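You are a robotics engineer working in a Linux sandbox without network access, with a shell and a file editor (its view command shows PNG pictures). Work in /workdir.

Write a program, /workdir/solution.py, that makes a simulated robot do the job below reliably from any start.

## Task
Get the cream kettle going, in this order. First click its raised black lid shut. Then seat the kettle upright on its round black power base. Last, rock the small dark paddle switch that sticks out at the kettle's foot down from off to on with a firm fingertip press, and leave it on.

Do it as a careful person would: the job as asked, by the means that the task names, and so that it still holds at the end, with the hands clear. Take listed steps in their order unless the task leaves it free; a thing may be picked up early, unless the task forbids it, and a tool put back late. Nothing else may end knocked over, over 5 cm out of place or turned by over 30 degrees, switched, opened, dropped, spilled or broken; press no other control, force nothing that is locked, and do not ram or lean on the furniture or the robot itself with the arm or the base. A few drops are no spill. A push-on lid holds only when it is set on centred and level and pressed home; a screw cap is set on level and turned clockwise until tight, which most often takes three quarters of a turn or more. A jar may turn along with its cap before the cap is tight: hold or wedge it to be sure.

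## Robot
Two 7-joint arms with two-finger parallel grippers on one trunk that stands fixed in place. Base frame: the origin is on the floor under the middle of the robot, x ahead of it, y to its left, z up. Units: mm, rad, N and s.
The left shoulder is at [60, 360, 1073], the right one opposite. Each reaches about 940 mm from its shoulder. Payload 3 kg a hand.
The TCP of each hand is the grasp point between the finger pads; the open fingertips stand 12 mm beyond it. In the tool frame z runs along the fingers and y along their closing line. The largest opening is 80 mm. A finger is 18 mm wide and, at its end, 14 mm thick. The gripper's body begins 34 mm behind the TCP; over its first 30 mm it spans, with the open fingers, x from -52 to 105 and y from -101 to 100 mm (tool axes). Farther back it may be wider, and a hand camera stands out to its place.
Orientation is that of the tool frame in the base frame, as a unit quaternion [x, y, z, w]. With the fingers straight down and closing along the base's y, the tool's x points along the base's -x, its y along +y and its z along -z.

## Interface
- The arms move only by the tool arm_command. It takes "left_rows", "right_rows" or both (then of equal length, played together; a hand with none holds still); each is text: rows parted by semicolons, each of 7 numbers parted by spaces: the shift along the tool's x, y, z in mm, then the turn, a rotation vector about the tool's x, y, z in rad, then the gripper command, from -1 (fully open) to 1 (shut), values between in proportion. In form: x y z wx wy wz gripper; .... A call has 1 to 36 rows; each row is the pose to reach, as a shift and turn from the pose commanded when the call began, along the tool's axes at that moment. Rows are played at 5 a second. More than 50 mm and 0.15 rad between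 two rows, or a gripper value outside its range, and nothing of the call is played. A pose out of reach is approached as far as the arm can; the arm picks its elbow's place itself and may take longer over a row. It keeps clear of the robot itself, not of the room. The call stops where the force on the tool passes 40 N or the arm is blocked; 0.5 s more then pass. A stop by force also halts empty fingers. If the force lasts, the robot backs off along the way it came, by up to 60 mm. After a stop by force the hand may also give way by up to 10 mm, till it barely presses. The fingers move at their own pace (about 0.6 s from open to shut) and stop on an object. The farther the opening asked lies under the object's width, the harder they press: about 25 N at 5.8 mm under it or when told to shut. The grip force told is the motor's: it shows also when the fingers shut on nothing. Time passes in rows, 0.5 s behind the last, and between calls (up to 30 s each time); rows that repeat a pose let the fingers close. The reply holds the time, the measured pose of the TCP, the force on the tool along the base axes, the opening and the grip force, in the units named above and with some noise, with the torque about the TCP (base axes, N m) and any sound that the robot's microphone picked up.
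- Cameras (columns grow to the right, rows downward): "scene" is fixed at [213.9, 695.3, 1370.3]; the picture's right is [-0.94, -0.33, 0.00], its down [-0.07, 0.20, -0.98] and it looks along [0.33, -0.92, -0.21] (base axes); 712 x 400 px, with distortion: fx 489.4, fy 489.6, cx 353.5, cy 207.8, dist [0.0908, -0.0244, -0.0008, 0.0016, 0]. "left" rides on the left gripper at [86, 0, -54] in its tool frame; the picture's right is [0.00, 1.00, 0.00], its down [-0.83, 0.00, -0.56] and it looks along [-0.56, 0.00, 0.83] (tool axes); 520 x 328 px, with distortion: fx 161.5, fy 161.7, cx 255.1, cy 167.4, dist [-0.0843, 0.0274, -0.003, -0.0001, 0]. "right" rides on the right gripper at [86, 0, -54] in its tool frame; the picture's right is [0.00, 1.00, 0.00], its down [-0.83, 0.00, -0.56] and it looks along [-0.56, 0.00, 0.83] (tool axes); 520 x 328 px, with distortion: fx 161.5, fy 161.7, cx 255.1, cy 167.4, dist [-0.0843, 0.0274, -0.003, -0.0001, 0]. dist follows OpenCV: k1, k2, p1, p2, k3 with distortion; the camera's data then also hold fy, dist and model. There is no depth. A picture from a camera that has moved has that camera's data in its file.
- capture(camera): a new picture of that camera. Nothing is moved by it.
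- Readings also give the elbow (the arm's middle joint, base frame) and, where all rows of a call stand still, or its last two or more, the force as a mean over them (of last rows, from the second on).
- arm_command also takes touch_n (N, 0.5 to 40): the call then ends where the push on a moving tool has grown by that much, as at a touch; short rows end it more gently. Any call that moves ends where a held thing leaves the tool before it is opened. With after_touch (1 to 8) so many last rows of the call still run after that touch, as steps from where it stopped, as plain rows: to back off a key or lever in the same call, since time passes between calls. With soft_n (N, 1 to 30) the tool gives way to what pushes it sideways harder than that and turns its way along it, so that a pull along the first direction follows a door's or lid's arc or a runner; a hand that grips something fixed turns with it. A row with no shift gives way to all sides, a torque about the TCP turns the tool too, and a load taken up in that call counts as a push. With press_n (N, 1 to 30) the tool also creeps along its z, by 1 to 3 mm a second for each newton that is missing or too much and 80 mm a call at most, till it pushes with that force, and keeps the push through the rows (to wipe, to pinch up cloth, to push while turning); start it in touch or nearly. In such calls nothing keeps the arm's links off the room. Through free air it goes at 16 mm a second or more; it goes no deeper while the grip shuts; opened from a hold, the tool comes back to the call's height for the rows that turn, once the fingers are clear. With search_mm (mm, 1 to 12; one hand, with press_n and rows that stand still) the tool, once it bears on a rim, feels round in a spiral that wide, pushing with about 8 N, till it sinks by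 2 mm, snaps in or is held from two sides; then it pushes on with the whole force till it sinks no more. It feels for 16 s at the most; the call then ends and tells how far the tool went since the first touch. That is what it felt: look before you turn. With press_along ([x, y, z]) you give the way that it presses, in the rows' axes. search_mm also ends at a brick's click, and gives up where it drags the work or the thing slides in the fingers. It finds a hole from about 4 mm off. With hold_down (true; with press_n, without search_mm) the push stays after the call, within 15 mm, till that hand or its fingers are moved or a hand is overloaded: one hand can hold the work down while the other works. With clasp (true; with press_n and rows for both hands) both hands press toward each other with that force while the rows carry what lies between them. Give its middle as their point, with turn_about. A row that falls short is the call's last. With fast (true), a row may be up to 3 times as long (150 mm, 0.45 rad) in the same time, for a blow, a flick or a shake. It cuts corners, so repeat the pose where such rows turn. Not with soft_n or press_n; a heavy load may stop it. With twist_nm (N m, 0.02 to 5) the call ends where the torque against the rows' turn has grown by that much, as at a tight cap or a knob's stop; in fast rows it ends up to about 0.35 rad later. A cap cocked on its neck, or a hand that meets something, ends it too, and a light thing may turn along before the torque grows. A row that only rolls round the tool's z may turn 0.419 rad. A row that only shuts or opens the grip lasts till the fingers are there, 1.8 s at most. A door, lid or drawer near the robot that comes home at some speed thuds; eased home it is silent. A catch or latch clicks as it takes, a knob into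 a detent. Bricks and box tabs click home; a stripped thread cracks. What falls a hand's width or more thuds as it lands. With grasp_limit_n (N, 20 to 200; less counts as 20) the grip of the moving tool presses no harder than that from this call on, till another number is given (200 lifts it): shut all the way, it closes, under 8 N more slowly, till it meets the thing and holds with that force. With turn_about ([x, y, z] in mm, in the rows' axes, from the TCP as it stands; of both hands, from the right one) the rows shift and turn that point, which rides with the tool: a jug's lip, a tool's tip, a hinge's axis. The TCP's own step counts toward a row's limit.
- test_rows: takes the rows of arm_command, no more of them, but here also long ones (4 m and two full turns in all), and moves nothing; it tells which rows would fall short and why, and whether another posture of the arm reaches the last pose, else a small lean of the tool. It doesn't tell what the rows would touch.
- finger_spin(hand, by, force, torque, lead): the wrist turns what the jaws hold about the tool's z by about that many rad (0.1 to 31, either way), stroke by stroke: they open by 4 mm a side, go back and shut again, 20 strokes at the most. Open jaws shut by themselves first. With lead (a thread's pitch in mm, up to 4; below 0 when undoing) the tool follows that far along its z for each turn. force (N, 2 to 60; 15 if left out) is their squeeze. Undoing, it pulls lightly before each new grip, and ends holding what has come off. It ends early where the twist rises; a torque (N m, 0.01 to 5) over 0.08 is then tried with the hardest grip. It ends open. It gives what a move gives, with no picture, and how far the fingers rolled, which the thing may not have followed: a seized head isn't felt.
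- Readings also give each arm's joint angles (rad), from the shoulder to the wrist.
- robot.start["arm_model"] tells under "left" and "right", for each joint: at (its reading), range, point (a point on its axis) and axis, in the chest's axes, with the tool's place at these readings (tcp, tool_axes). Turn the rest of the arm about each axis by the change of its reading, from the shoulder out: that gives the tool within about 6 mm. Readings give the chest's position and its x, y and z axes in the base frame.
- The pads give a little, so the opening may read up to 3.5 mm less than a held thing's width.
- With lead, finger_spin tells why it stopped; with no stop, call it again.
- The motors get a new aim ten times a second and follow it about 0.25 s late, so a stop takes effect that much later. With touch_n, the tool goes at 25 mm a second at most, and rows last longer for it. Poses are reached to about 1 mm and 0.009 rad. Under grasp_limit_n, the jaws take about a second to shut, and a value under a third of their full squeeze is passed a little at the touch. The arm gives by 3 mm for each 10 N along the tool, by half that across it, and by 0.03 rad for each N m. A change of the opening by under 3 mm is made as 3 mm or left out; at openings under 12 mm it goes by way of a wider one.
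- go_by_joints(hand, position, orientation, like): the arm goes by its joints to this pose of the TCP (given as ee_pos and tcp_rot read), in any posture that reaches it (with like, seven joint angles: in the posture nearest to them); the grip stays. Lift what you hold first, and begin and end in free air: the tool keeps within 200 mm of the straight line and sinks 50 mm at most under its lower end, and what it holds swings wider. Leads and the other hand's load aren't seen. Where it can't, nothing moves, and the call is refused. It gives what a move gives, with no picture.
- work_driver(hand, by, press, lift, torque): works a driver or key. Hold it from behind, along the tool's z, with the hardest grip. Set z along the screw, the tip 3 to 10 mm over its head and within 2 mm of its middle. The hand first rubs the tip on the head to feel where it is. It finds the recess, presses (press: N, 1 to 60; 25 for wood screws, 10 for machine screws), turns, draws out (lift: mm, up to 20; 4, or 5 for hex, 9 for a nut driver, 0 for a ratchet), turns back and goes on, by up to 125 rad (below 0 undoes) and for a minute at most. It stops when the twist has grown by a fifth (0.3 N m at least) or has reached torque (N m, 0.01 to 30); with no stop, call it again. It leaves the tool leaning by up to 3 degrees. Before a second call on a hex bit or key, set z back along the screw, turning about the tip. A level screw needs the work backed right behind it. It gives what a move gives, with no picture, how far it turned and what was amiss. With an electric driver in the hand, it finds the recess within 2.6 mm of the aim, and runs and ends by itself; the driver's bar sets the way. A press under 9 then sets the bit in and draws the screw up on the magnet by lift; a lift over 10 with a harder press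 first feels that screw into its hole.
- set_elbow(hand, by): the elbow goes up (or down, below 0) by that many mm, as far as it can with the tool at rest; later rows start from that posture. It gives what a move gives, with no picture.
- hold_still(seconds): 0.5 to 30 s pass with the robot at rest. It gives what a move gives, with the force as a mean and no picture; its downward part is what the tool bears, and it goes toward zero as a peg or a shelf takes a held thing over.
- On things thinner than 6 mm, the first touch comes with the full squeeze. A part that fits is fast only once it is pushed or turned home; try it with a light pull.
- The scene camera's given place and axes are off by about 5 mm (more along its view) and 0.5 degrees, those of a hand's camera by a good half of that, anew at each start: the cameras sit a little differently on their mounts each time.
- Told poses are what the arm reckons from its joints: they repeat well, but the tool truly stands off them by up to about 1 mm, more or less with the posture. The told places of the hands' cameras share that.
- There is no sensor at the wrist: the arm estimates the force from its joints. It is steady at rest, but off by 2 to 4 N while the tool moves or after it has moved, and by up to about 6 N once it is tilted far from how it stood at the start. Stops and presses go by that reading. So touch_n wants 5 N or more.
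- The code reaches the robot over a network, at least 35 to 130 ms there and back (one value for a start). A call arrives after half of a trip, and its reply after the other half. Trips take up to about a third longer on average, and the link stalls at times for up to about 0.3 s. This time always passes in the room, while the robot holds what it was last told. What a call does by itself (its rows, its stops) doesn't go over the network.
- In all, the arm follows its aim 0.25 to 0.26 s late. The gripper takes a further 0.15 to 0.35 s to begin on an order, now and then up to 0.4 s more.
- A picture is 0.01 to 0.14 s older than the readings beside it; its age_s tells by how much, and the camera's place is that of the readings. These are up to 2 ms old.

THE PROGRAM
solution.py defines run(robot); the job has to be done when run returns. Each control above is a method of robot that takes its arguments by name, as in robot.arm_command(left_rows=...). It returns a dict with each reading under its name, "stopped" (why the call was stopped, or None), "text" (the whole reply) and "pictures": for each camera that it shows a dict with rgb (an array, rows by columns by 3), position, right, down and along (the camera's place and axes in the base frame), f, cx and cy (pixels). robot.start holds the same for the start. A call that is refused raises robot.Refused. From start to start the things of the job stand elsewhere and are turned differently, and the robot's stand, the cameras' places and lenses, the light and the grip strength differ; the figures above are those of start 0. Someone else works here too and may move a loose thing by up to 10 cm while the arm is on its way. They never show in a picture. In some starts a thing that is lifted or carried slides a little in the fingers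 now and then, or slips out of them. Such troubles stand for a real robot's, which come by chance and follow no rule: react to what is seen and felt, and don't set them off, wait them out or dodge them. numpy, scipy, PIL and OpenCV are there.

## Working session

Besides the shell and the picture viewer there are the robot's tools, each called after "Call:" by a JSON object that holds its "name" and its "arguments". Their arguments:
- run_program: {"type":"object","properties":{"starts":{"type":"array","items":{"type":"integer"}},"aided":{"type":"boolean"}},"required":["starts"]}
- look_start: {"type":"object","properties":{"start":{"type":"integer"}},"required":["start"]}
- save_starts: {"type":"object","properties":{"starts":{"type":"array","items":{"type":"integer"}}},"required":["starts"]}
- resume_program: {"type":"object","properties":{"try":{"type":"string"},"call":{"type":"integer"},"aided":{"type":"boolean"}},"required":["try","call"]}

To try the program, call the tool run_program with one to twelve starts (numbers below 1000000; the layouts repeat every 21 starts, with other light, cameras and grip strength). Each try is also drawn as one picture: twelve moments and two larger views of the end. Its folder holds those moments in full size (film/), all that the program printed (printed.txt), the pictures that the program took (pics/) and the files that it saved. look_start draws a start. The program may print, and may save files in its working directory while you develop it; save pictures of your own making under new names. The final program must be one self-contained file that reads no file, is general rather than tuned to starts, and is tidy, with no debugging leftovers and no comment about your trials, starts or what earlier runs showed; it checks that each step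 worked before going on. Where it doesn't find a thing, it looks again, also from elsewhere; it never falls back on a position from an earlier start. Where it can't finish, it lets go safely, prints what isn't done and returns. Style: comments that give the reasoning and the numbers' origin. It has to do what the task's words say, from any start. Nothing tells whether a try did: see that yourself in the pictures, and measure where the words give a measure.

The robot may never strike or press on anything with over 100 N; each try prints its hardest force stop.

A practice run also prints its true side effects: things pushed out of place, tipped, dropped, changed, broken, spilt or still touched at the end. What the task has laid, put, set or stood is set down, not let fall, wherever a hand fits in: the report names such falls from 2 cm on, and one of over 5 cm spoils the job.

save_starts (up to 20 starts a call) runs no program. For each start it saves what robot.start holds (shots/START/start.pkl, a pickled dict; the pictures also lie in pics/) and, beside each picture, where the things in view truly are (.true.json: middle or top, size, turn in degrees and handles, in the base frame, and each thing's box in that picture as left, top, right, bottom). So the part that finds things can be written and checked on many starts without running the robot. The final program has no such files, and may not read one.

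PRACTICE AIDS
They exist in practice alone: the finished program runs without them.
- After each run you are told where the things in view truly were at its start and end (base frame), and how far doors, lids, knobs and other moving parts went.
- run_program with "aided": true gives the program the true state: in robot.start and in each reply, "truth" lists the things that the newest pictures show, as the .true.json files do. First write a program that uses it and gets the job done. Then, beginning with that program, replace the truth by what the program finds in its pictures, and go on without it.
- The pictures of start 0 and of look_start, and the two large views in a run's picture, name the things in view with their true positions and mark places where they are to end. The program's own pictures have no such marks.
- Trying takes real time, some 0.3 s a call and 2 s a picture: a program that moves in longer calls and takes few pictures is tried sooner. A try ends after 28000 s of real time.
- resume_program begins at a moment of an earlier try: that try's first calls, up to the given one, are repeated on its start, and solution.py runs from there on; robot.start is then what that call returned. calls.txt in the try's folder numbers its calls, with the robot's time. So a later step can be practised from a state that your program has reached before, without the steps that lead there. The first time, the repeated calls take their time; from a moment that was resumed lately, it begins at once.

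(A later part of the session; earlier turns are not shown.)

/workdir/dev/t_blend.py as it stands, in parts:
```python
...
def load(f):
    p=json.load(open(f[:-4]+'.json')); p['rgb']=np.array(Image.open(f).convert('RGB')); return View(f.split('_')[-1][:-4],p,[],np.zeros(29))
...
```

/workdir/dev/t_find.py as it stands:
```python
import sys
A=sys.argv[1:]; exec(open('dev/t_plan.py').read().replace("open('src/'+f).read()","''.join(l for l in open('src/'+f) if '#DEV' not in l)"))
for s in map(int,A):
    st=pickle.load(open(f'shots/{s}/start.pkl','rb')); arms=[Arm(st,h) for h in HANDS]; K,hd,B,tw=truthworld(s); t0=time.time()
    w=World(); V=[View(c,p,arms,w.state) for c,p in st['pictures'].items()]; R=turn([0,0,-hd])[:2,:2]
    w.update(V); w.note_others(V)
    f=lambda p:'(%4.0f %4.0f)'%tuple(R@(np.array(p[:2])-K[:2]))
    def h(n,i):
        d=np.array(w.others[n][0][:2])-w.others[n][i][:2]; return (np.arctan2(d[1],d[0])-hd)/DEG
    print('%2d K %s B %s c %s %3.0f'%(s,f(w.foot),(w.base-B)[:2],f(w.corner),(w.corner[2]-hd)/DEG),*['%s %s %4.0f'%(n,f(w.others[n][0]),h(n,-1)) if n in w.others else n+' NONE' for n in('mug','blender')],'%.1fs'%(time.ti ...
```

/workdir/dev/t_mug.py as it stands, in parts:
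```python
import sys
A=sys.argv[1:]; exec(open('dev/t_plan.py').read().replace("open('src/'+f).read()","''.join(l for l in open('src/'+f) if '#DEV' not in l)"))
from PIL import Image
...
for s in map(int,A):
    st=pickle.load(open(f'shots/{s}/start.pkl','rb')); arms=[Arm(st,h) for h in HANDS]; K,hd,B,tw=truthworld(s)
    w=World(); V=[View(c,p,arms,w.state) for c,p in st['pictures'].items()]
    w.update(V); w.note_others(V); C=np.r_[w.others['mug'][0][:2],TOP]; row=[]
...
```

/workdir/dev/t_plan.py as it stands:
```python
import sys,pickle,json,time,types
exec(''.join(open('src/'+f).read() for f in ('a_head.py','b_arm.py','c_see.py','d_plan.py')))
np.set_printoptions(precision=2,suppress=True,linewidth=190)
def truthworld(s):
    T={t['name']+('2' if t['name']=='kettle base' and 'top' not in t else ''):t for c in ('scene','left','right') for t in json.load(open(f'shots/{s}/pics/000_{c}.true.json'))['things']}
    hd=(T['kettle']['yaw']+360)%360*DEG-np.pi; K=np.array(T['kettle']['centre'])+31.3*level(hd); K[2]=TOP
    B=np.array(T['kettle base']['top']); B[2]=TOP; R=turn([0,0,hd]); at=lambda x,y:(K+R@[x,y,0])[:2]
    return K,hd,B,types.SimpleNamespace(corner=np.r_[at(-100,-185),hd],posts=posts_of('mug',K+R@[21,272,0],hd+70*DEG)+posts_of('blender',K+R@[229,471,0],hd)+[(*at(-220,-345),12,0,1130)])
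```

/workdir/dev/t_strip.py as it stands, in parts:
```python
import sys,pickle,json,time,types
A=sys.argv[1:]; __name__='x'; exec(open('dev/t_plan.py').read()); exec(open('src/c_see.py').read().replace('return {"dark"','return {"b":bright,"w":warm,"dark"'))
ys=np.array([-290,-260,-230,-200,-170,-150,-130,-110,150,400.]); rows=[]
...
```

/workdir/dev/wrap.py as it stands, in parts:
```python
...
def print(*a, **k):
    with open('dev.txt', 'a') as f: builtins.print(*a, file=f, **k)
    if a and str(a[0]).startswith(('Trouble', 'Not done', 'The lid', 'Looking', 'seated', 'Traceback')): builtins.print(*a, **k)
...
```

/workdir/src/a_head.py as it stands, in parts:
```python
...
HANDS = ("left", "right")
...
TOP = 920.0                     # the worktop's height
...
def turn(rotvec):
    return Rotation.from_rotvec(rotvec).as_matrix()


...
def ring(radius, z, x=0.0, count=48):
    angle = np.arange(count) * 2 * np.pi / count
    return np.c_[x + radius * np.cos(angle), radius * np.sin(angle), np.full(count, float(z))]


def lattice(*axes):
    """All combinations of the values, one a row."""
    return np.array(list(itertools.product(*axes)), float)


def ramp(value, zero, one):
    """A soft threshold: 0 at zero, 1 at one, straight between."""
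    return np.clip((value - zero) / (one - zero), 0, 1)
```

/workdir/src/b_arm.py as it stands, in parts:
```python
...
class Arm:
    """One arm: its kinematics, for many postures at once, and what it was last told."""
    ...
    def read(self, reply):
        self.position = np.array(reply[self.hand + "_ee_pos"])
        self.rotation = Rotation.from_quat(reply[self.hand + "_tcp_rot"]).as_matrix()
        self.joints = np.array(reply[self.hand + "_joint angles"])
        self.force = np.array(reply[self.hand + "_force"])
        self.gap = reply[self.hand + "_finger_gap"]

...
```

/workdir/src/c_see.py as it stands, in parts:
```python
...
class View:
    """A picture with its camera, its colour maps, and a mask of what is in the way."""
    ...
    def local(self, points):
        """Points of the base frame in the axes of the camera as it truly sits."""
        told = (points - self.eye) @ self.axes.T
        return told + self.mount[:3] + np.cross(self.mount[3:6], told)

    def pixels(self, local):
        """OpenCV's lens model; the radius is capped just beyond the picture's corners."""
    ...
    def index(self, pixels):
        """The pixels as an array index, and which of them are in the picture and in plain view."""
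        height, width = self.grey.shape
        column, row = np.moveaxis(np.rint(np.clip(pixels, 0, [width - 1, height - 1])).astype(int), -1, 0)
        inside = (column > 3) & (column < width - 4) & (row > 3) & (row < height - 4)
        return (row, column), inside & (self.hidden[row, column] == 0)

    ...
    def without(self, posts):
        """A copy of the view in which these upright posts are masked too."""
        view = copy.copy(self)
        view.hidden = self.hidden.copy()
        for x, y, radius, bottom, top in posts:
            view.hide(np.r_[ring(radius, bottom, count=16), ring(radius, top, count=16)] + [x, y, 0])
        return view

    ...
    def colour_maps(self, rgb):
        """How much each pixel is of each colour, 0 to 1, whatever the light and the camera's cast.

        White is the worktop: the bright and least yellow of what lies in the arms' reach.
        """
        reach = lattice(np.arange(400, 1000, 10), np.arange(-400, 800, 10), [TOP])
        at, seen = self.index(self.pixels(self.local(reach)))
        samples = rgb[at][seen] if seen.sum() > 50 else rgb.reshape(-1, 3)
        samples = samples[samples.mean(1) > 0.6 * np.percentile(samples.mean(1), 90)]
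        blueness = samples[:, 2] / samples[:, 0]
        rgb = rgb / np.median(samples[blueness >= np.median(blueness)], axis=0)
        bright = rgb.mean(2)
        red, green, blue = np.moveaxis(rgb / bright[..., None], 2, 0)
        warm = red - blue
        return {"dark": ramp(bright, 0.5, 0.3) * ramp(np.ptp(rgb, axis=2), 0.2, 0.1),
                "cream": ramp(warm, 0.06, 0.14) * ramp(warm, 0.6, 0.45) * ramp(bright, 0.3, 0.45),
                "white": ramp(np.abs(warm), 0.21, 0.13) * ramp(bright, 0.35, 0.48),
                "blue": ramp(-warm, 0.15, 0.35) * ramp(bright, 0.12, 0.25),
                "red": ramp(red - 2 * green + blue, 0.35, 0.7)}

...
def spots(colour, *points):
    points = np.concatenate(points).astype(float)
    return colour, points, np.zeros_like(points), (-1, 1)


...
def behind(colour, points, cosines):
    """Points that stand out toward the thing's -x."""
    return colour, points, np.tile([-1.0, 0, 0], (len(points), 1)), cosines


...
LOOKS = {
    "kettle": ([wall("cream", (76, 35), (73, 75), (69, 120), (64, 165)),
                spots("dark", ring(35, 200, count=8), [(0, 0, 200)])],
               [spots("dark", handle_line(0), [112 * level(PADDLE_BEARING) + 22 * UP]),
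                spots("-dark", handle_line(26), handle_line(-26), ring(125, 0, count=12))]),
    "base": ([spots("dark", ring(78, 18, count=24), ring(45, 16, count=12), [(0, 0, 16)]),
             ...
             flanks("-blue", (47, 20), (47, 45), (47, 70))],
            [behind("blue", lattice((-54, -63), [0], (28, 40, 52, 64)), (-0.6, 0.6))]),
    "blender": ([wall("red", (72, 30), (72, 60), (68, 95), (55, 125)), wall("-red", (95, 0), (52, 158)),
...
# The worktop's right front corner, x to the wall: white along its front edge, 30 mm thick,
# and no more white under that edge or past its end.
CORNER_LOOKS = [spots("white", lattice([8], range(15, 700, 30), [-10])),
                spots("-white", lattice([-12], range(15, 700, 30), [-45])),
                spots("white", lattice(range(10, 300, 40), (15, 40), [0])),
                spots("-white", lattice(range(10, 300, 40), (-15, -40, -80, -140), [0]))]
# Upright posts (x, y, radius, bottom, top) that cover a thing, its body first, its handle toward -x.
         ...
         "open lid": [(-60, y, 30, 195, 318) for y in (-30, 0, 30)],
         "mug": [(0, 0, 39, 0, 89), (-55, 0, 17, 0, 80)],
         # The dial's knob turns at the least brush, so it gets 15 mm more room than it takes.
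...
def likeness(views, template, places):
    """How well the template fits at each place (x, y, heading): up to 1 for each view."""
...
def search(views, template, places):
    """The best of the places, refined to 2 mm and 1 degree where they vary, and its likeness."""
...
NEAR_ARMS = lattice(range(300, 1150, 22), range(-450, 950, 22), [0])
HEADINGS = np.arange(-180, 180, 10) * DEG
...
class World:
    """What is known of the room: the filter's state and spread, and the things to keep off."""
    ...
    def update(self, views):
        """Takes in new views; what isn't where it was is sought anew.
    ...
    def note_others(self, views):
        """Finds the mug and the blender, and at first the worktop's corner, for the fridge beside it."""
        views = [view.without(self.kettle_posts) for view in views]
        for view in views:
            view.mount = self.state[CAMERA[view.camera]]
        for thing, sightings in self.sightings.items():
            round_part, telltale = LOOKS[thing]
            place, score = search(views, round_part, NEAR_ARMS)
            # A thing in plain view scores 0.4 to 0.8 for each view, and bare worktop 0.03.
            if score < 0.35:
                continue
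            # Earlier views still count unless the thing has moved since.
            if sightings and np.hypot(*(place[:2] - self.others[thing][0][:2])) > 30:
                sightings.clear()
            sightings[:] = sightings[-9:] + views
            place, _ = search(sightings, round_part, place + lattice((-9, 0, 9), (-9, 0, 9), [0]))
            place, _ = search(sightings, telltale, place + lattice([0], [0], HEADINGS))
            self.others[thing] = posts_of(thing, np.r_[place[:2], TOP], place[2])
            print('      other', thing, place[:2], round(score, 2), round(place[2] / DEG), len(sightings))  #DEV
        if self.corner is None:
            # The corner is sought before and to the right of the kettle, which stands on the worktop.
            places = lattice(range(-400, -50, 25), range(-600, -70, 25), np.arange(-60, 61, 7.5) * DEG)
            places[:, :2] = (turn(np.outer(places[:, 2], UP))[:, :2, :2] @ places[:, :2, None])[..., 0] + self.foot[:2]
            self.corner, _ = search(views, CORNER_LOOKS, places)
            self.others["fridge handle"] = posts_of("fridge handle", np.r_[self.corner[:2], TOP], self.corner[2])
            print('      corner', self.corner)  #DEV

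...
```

View /tmp/m.png

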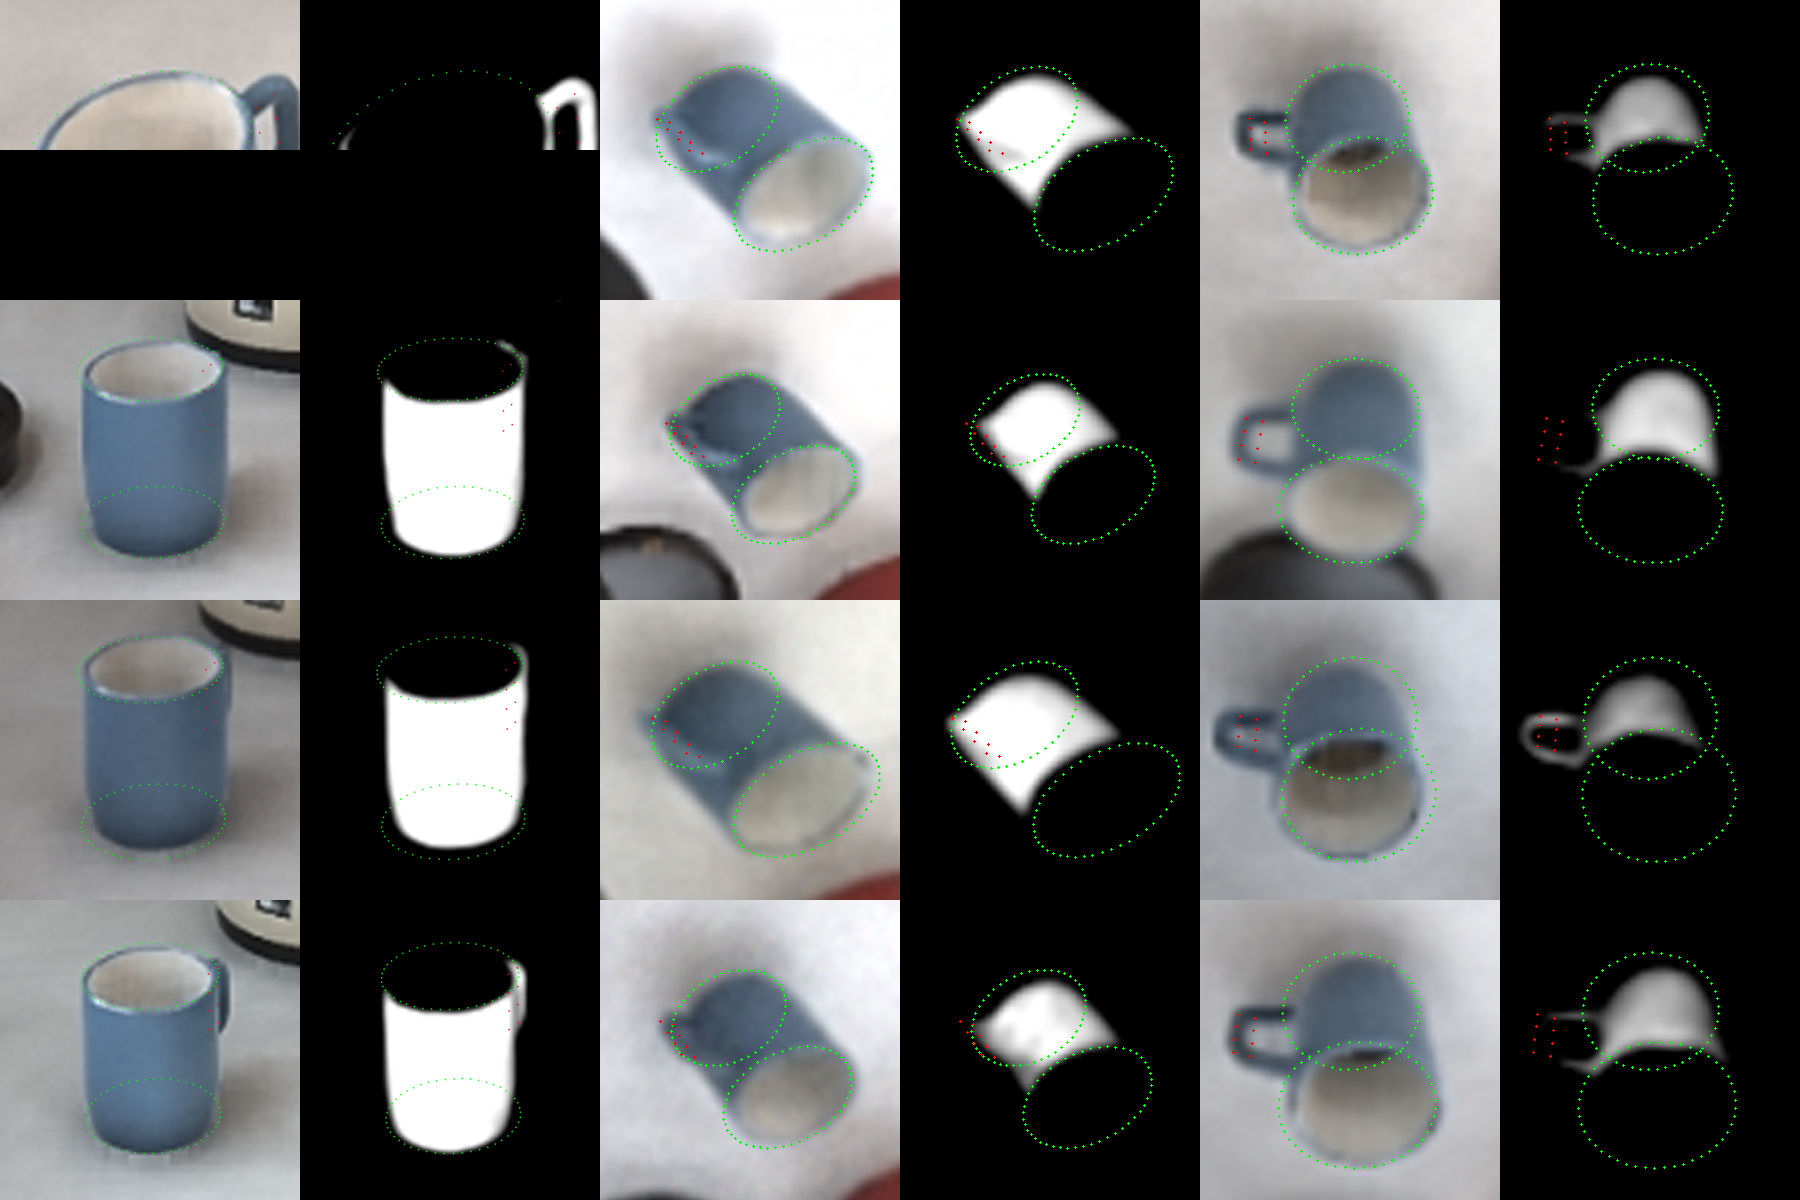

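View /tmp/n.png

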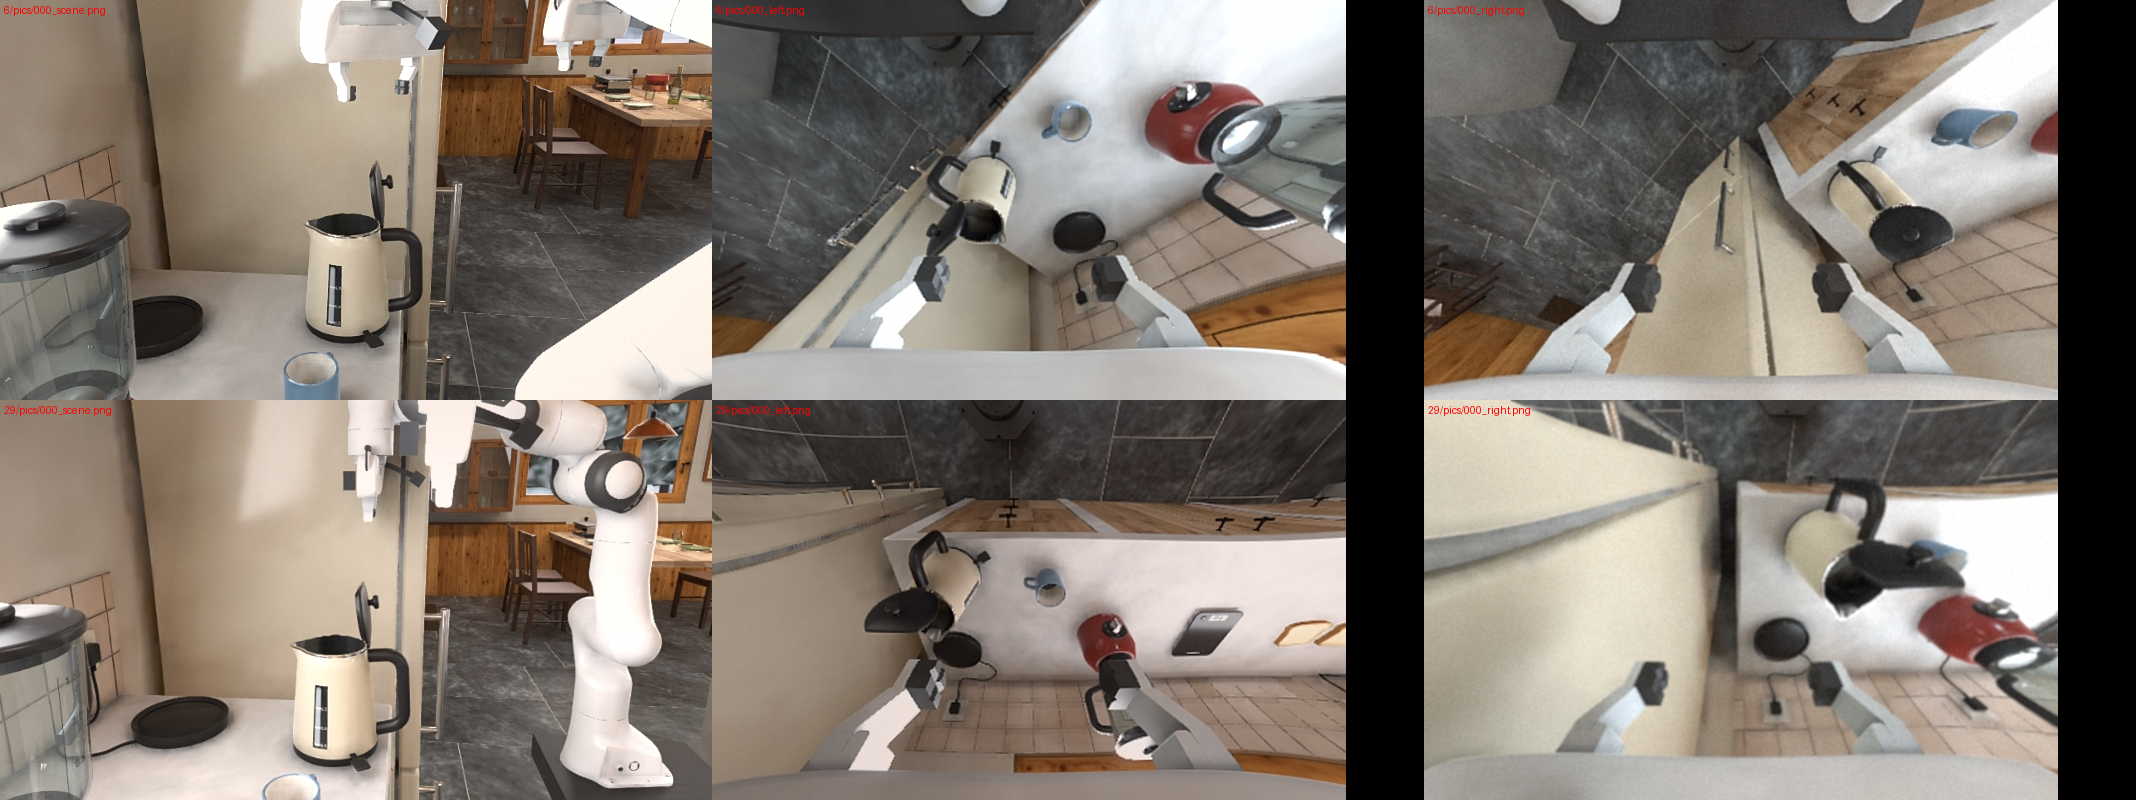

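```bash
cd /workdir && python3 - <<'E'
p='src/c_see.py'; s=open(p).read()
s=s.replace('''[behind("blue", lattice((-54, -63), [0], (28, 40, 52, 64)), (-0.6, 0.6))]''','''[behind("blue", np.r_[lattice([-67], [0], range(30, 66, 7)), lattice((-50, -58), [0], (23, 73))], (-0.8, 0.8)),
             behind("-blue", lattice((-50, -54), [0], (42, 48, 54)), (-0.8, 0.8))]''')
s=s.replace("ramp(-warm, 0.15, 0.35)","ramp(-warm, 0.07, 0.22)")
s=s.replace('"mug": [(0, 0, 39, 0, 89), (-55, 0, 17, 0, 80)]','"mug": [(0, 0, 39, 0, 89), (-58, 0, 16, 0, 80)]')
s=s.replace('''# and no more white under that edge or past its end.
''','''# no more white under that edge or past its end, and the fridge's cream side beyond that.
''')
s=s.replace('''(-15, -40, -80, -140), [0]))]''','''(-15, -40, -80, -140), [0])),
                spots("cream", lattice(range(0, 400, 50), [-120], range(0, 300, 50)))]''')
open(p,'w').write(s)
E
export OMP_NUM_THREADS=1; (python3 dev/t_find.py $(seq 0 19) > /tmp/a.txt & python3 dev/t_find.py $(seq 20 39) > /tmp/b.txt; wait); cat /tmp/a.txt /tmp/b.txt | sed 's/K.*\] c/c/'
```

```text
 0 c (-111 -181)   0 mug (  18  262)   79 blender ( 222  466)   -2 3.7s
 1 c (-110 -172)   0 mug (  18  266)   79 blender ( 236  484)    3 3.5s
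 2 c (-104 -180)   0 mug (  22  268)  -80 blender ( 222  476)    1 3.9s
 3 c (-105 -177)   0 mug (  18  272)   74 blender ( 218  472)   -2 5.2s
 4 c ( -94 -185)   2 mug (  16  268)   78 blender ( 218  474)    1 4.2s
 5 c (-102 -172)   0 mug (  20  268)   72 blender ( 216  474)    2 4.0s
 6 c (   6 -254)  17 mug (  20  269)  134 blender ( 219  471)    5 5.4s
 7 c (-105 -176)   0 mug (  20  268)   73 blender ( 224  468)    0 5.5s
 8 c ( -99 -190)   0 mug (  22  272)   76 blender ( 220  466)    1 5.0s
 9 c (-113 -176)   0 mug (  24  270)   68 blender ( 218  480)    3 5.0s
10 c (-108 -189)  -1 mug (  22  268)   71 blender ( 222  464)   -3 5.1s
11 c (-107 -176)   1 mug (  18  270)   76 blender ( 216  474)    2 4.7s
12 c (-109 -176)   1 mug (  16  266)   82 blender ( 222  470)    6 4.6s
13 c (-111 -176)   1 mug (  20  268)  -90 blender ( 232  484)   15 4.8s
14 c (-112 -178)   1 mug (  16  266)   79 blender ( 222  470)    0 3.8s
15 c (-107 -183)   1 mug (  18  264)  -80 blender ( 220  468)   -3 5.1s
16 c (-106 -186)   0 mug (  28  274)   91 blender ( 222  484)    7 5.1s
17 c ( -98 -183)   1 mug (  20  268)   80 blender ( 220  478)    6 5.0s
18 c ( -96 -183)   1 mug (  24  268)   74 blender ( 222  472)   -2 5.0s
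19 c (-108 -187)   1 mug (  16  266)  159 blender ( 224  468)   -4 5.5s
20 c (-108 -181)   0 mug (  20  264)   72 blender ( 222  466)   -6 5.3s
21 c (-111 -184)   0 mug (  24  268)   68 blender ( 218  474)    2 4.7s
22 c ( -94 -185)   2 mug (  20  266)   77 blender ( 222  470)   -1 4.0s
23 c (-101 -180)   1 mug (  22  266)   50 blender ( 224  466)    1 5.2s
24 c (-113 -173)   0 mug (  18  268)   68 blender ( 216  474)    2 4.9s
25 c (-110 -176)   0 mug (  20  266)   46 blender ( 234  444)  -18 5.4s
26 c ( -90 -184)   2 mug (  18  264)   78 blender ( 220  468)    0 5.4s
27 c (-101  -70)   0 mug (  25  269)   99 blender ( 220  475)    2 5.5s
28 c ( -96 -183)   2 mug (  18  270)   76 blender ( 224  474)    4 4.5s
29 c (-104 -176)   0 mug (  28  272)   64 blender ( 212  468)    1 4.8s
30 c (-113 -172)   1 mug (  16  272)   74 blender ( 212  478)    3 4.5s
31 c (-105 -179)   1 mug (  20  270)   71 blender ( 216  478)    7 4.9s
32 c ( -96 -187)   2 mug (  16  270)   72 blender ( 220  470)    0 4.7s
33 c (-108 -182)   1 mug (  22  266)  -86 blender ( 224  468)   -6 4.6s
34 c (-103 -187)   1 mug (  24  264)   77 blender ( 230  462)   -3 5.1s
35 c (-112 -177)   1 mug (  16  266)   77 blender ( 220  468)   -5 5.3s
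36 c (-101 -184)   1 mug (  22  268)   53 blender ( 226  466)   -2 5.2s
37 c (-110 -189)   0 mug (  16  272)   77 blender ( 218  472)    2 5.1s
38 c (-104 -185)   1 mug (  22  268)   70 blender ( 222  464)   -3 5.1s
39 c (-105 -181)   1 mug (  16  266)  157 blender ( 222  468)    0 4.4s
```

```bash
cd /workdir && cat > dev/t_corner.py <<'E'
import sys
A=sys.argv[1:]; exec(open('dev/t_plan.py').read().replace("open('src/'+f).read()","''.join(l for l in open('src/'+f) if '#DEV' not in l)"))
from PIL import Image
outs=[]
for s in map(int,A):
    st=pickle.load(open(f'shots/{s}/start.pkl','rb')); arms=[Arm(st,h) for h in HANDS]; K,hd,B,tw=truthworld(s)
    w=World(); V=[View(c,p,arms,w.state) for c,p in st['pictures'].items()]
    w.update(V); w.note_others(V); V=[v.without(w.kettle_posts) for v in V]
    tr=np.r_[(K+turn([0,0,hd])@[-105,-180,0])[:2],hd]
    for pl in (tr,w.corner):
        print(s,pl,likeness(V,CORNER_LOOKS,pl[None]),[(v.camera,[round(float(likeness([v],[p],pl[None])[0]),2) for p in CORNER_LOOKS]) for v in V])
    row=[]
    for v in V:
        im=np.dstack([v.colours['white'],v.colours['cream'],v.hidden])*255; im=im.astype(np.uint8).copy()
        for c,pts,_,_ in CORNER_LOOKS:
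            for p in v.pixels(v.local(pts@turn([0,0,hd]).T+[*tr[:2],TOP])):
                if np.abs(p).max()<5000: cv2.circle(im,tuple(int(x) for x in p),1,(255,255,255) if c[0]!='-' else (0,255,255),-1)
        row.append(cv2.resize(im,(620,380)))
    outs.append(np.hstack(row))
Image.fromarray(np.vstack(outs)).save('/tmp/m.png')
E
OMP_NUM_THREADS=1 python3 dev/t_corner.py 6 27 3
```

```text
6 [583.17 158.61   0.79] [0.09] [('scene', [0.82, 0.66, 0.73, 0.16, 0.77]), ('right', [0.92, 0.74, 0.91, 0.32, 0.02]), ('left', [0.91, 0.68, 0.2, 0.36, 0.87])]
6 [714.28 184.75   1.08] [0.14] [('scene', [0.57, 0.3, 0.84, 0.42, 0.93]), ('right', [0.71, 0.45, 0.51, 0.08, 0.02]), ('left', [0.33, 0.57, 0.73, 0.67, 0.95])]
27 [583.17 158.61   0.79] [0.11] [('scene', [0.89, 0.64, 0.57, 0.28, 0.64]), ('right', [0.91, 0.76, 0.91, 0.2, 0.01]), ('left', [0.92, 0.81, 0.2, 0.4, 0.84])]
27 [508.8  239.13   0.79] [0.12] [('scene', [0.9, 0.73, 0.73, 0.09, 0.83]), ('right', [0.89, 0.4, 0.6, 0.11, 0.16]), ('left', [0.92, 0.82, 0.6, 0.2, 0.89])]
3 [ 575.3 -250.     0. ] [1.13] [('scene', [0.9, 0.76, 0.73, 0.58, 0.78]), ('right', [0.93, 0.77, 0.91, 0.88, 0.97]), ('left', [0.93, 0.76, 0.65, 0.82, 0.94])]
3 [ 575.09 -247.14    0.  ] [1.12] [('scene', [0.89, 0.74, 0.73, 0.58, 0.78]), ('right', [0.93, 0.74, 0.91, 0.88, 0.97]), ('left', [0.93, 0.76, 0.68, 0.82, 0.94])]
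```

View /tmp/m.png

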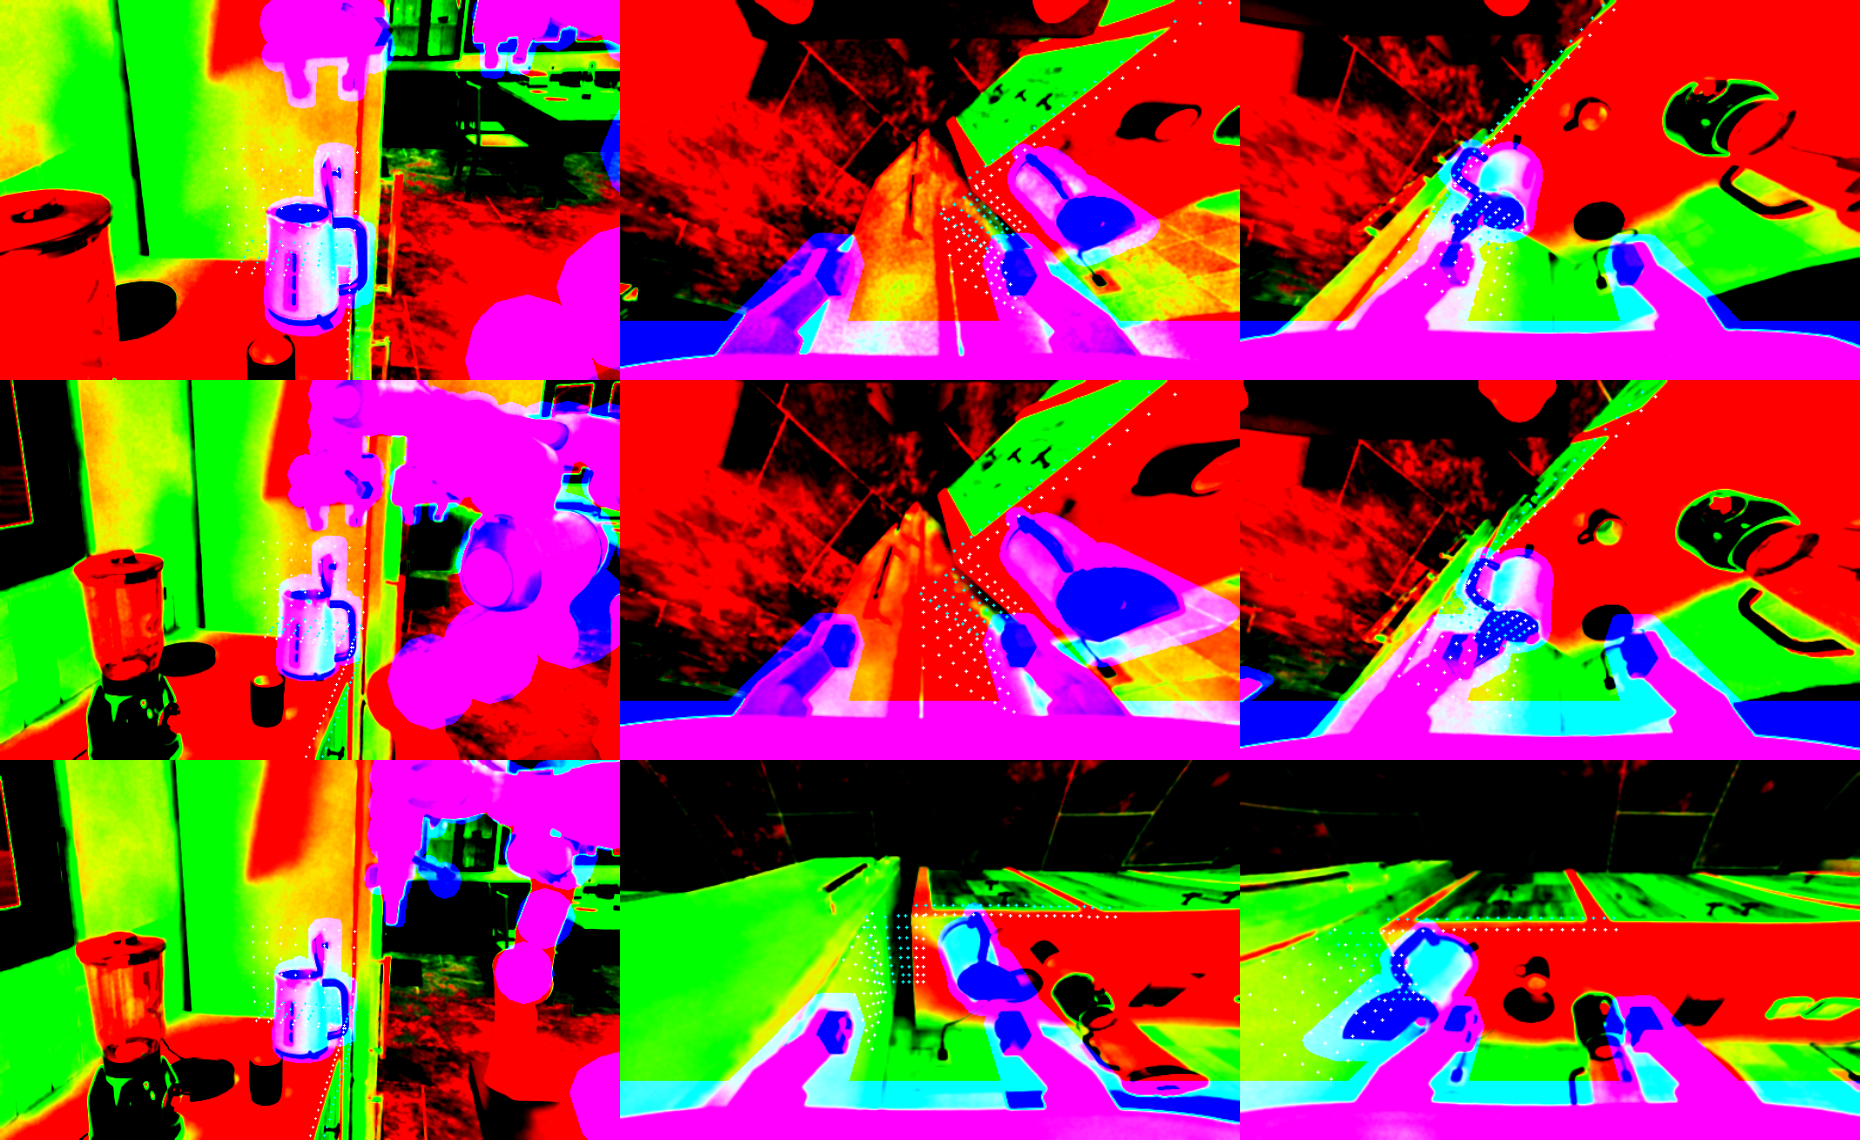

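```bash
cd /workdir && sed -i 's/samples\[blueness >= np.median(blueness)\]/samples[blueness >= np.percentile(blueness, 85)]/' src/c_see.py && OMP_NUM_THREADS=1 python3 dev/t_corner.py 6 27 3; export OMP_NUM_THREADS=1; (python3 dev/t_find.py $(seq 0 19) > /tmp/a.txt & python3 dev/t_find.py $(seq 20 39) > /tmp/b.txt; wait); cat /tmp/a.txt /tmp/b.txt
```

```text
6 [583.17 158.61   0.79] [0.72] [('scene', [0.68, 0.82, 0.73, 0.64, 0.86]), ('right', [0.92, 0.75, 0.91, 0.71, 0.95]), ('left', [0.91, 0.81, 0.2, 0.59, 0.93])]
6 [575.69 166.68   0.79] [0.8] [('scene', [0.73, 0.84, 0.73, 0.6, 0.88]), ('right', [0.92, 0.79, 0.91, 0.77, 0.94]), ('left', [0.91, 0.85, 0.2, 0.62, 0.92])]
27 [583.17 158.61   0.79] [0.53] [('scene', [0.89, 0.73, 0.47, 0.53, 0.77]), ('right', [0.91, 0.76, 0.91, 0.57, 0.96]), ('left', [0.91, 0.81, 0.2, 0.55, 0.84])]
27 [583.48 166.17   0.79] [0.58] [('scene', [0.89, 0.68, 0.59, 0.53, 0.92]), ('right', [0.91, 0.71, 0.91, 0.62, 0.95]), ('left', [0.92, 0.82, 0.2, 0.45, 0.84])]
3 [ 575.3 -250.     0. ] [1.22] [('scene', [0.88, 0.84, 0.7, 0.73, 0.81]), ('right', [0.93, 0.77, 0.91, 0.88, 0.97]), ('left', [0.93, 0.76, 0.62, 0.86, 0.94])]
3 [ 579.18 -247.04    0.03] [1.04] [('scene', [0.33, 0.83, 0.73, 0.77, 0.93]), ('right', [0.92, 0.77, 0.91, 0.87, 0.97]), ('left', [0.92, 0.73, 0.65, 0.86, 0.94])]
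 0 K (  -1   -2) B [-0.46 -2.92] c (-107 -193)   1 mug (  18  262)   79 blender ( 222  468)   -1 5.4s
 1 K (   2   -1) B [ 1.78 -0.9 ] c (-110 -172)   0 mug (  18  266)   79 blender ( 236  484)    6 5.3s
 2 K (   2   -1) B [ 3.69 -1.56] c (-110 -170)   0 mug (  22  268)  -80 blender ( 224  476)    1 5.5s
 3 K (  -1    2) B [-1.26  2.11] c (-101 -177)   2 mug (  18  272) -171 blender ( 220  474)   -2 4.5s
 4 K (   0   -1) B [-0.73 -0.23] c ( -96 -184)   1 mug (  18  268)   75 blender ( 218  474)    0 5.3s
 5 K (  -1    1) B [-0.25 -0.17] c (-105 -170)   0 mug (  22  268)   70 blender ( 214  474)    4 5.6s
 6 K (  -0    2) B [-3.42  1.11] c (-105 -169)   0 mug (  22  269) -105 blender ( 215  472)    3 5.5s
 7 K (   1    1) B [2.11 0.62] c (-109 -176)   0 mug (  20  270)   75 blender ( 224  470)    0 5.8s
 8 K (   0   -3) B [ 0.28 -4.83] c (-104 -190)   1 mug (  22  272)   75 blender ( 220  466)    2 5.5s
 9 K (  -1    3) B [-1.68  3.31] c (-109 -168)   0 mug (  24  270)   68 blender ( 218  478)    0 5.4s
10 K (  -2   -4) B [-2.61 -4.14] c (-110 -187)  -1 mug (  22  268)   71 blender ( 220  466)    0 5.5s
11 K (  -1   -1) B [-0.47 -1.25] c (-111 -172)   0 mug (  16  266)  -83 blender ( 220  476)    0 5.5s
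12 K (  -1    1) B [-1.44 -0.4 ] c (-111 -176)   1 mug (  16  268)   76 blender ( 222  470)    4 5.2s
13 K (  -1   -1) B [-1.06 -1.58] c (-111 -176)   1 mug (  20  268)  -90 blender ( 232  484)   15 5.2s
14 K (   0   -3) B [ 0.31 -3.08] c (-104 -170)   0 mug (  18  266)   75 blender ( 220  466)    2 5.5s
15 K (   1   -4) B [ 0.96 -4.51] c (-105 -179)   0 mug (  22  264)  -80 blender ( 220  470)   -3 5.3s
16 K (   4    1) B [3.25 1.24] c ( -98 -184)   2 mug (  26  272)   92 blender ( 230  480)    2 5.2s
17 K (   2    0) B [ 1.68 -0.33] c ( -96 -179)   1 mug (  20  268)   80 blender ( 220  478)    6 4.9s
18 K (   2   -0) B [ 1.65 -0.42] c (-106 -175)   0 mug (  24  268)   71 blender ( 222  472)   -2 4.0s
19 K (  -2   -0) B [-1.86 -0.93] c (-110 -175)  -1 mug (  18  268)   75 blender ( 224  466)   -3 3.5s
20 K (  -2   -2) B [-2.   -1.77] c (-110 -179)   0 mug (  20  264)  150 blender ( 222  466)   -6 5.6s
21 K (  -3    1) B [-2.9  -0.18] c (-111 -184)   0 mug (  24  268)   68 blender ( 220  474)    4 5.6s
22 K (   2    0) B [ 1.97 -0.53] c (-106 -179)   1 mug (  20  266)   77 blender ( 222  470)   -1 5.5s
23 K (   4   -1) B [ 4.55 -3.13] c (-104 -172)  -1 mug (  26  266)   74 blender ( 224  466)    2 4.7s
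24 K (  -3   -1) B [-2.58 -1.53] c (-113 -172)   0 mug (  18  266)  139 blender ( 216  474)    2 5.3s
25 K (   0   -2) B [ 1.02 -3.17] c (-100 -175)   0 mug (  20  266)   46 blender ( 234  443)  -19 5.4s
26 K (  -0   -3) B [ 0.46 -3.98] c (-104 -178)   0 mug (  18  264)   76 blender ( 222  468)   -1 5.3s
27 K (   2    2) B [0.23 1.84] c ( -99 -175)   0 mug (  27  267)   96 blender ( 223  475)    0 5.5s
28 K (   1    2) B [0.22 2.06] c (-103 -171)   0 mug (  20  270)   70 blender ( 224  472)   -1 5.6s
29 K (   0    1) B [0.2  0.48] c (-104 -176)   0 mug (  28  272)   64 blender ( 212  468)    1 5.8s
30 K (  -3    3) B [-3.59  4.62] c (-113 -172)   1 mug (  14  272)   76 blender ( 214  480)    2 5.5s
31 K (   1   -0) B [0.68 0.43] c (-105 -179)   1 mug (  20  270)   71 blender ( 216  478)    7 5.6s
32 K (   1   -1) B [ 1.29 -0.08] c (-105 -190)   0 mug (  22  270)   70 blender ( 230  482)    2 5.5s
33 K (  -2    1) B [-2.38  1.89] c (-110 -182)   0 mug (  22  266)  -86 blender ( 224  468)   -6 5.4s
34 K (   3   -4) B [ 4.84 -4.49] c (-103 -187)   1 mug (  24  266)   74 blender ( 230  462)   -3 5.5s
35 K (  -2   -2) B [-0.01 -3.56] c (-112 -179)   1 mug (  16  266)   77 blender ( 220  468)   -5 5.2s
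36 K (   1   -1) B [ 1.93 -1.83] c ( -91 -180)   2 mug (  22  268)   97 blender ( 226  466)   -2 5.4s
37 K (  -2    2) B [-3.06  1.12] c (-110 -189)   0 mug (  16  272)   77 blender ( 218  472)    2 4.9s
38 K (  -0   -4) B [-1.   -4.34] c (-104 -185)   1 mug (  22  268)   70 blender ( 228  460)   -5 5.3s
39 K (  -1   -0) B [-0.83 -0.52] c (-105 -181)   1 mug (  16  266)  106 blender ( 222  468)    0 3.8s
```

```bash
cd /workdir && python3 - <<'E'
p='src/c_see.py'; s=open(p).read()
old=s[s.index("            # Earlier views still count"):s.index("            sightings[:] = ")]
new='''            # Earlier views still count, unless the thing is gone from its old place.
            if sightings:
                old = np.r_[self.others[thing][0][:2], 0]
                if likeness(views, round_part, old[None])[0] > score / 3:
                    place = old
                else:
                    sightings.clear()
'''
s=s.replace(old,new)
open(p,'w').write(s)
E
cat > dev/t_blend.py <<'E'
import sys,glob,json
exec(''.join(open('src/'+f).read() for f in ('a_head.py','b_arm.py','c_see.py')))
from PIL import Image
def load(f):
    p=json.load(open(f[:-4]+'.json')); p['rgb']=np.array(Image.open(f).convert('RGB')); return View(f.split('_')[-1][:-4],p,[],np.zeros(29))
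P='runs/010_start3/pics/'
N=('022_scene','020_left','067_left','001_left','073_left','091_left','025_left','085_left')
V=[load(P+n+'.png') for n in N]
pl,sc=search(V,LOOKS['blender'][0],NEAR_ARMS); pl,_=search(V,LOOKS['blender'][1],pl+lattice([0],[0],HEADINGS)); print(pl,sc)
for v in V: print(search([v],LOOKS['blender'][0],NEAR_ARMS))
C=np.r_[pl[:2],920.]; R=turn([0,0,pl[2]])
outs=[]
for n,v in zip(N,V):
    S=4
    im=cv2.resize(v.picture['rgb'],None,fx=S,fy=S,interpolation=cv2.INTER_CUBIC)
    def draw(pts,col):
        l=v.local(pts@R.T+C); px=(v.pixels(l)[l[:,2]>20]+.5)*S-.5
        for p in px:
            if np.abs(p).max()<5000: cv2.circle(im,tuple(int(round(x)) for x in p),2 if n[:3] not in('073','091') else 5,col,-1)
    for r,z in ((88,5),(88,50),(88,105)): draw(ring(r,z,count=60),(0,255,0))
    for x,r in ((-80,35),(-103,17)):
        draw(ring(r,x,count=30)[:,::-1]+[0,0,85],(0,255,255))
    c=(v.pixels(v.local(C+[0,0,80]))*S).astype(int); h=350
    im=cv2.copyMakeBorder(im,900,900,900,900,0); c=np.clip(c,0,[im.shape[1]-1800,im.shape[0]-1800])+900
    outs.append(cv2.resize(im[c[1]-h:c[1]+h,c[0]-h:c[0]+h] if n not in('073_left','091_left') else im[900:-900,900:-900],(480,480),interpolation=cv2.INTER_AREA))
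Image.fromarray(np.vstack([np.hstack(outs[:4]),np.hstack(outs[4:])])).save('/tmp/m.png')
E
python3 dev/t_blend.py
```

```text
[ 9.12000000e+02  4.06000000e+02 -1.74532925e-02] 4.22270658238857
(array([924., 388.,   0.]), np.float64(0.6367325690089408))
(array([918., 418.,   0.]), np.float64(0.6831965671586863))
(array([900., 408.,   0.]), np.float64(0.49866406751509407))
(array([908., 408.,   0.]), np.float64(0.5689985326177064))
(array([916., 412.,   0.]), np.float64(0.4095404969202572))
(array([904., 426.,   0.]), np.float64(0.5262827526888182))
(array([912., 406.,   0.]), np.float64(0.6343002076440394))
(array([918., 398.,   0.]), np.float64(0.5889492072241312))
```

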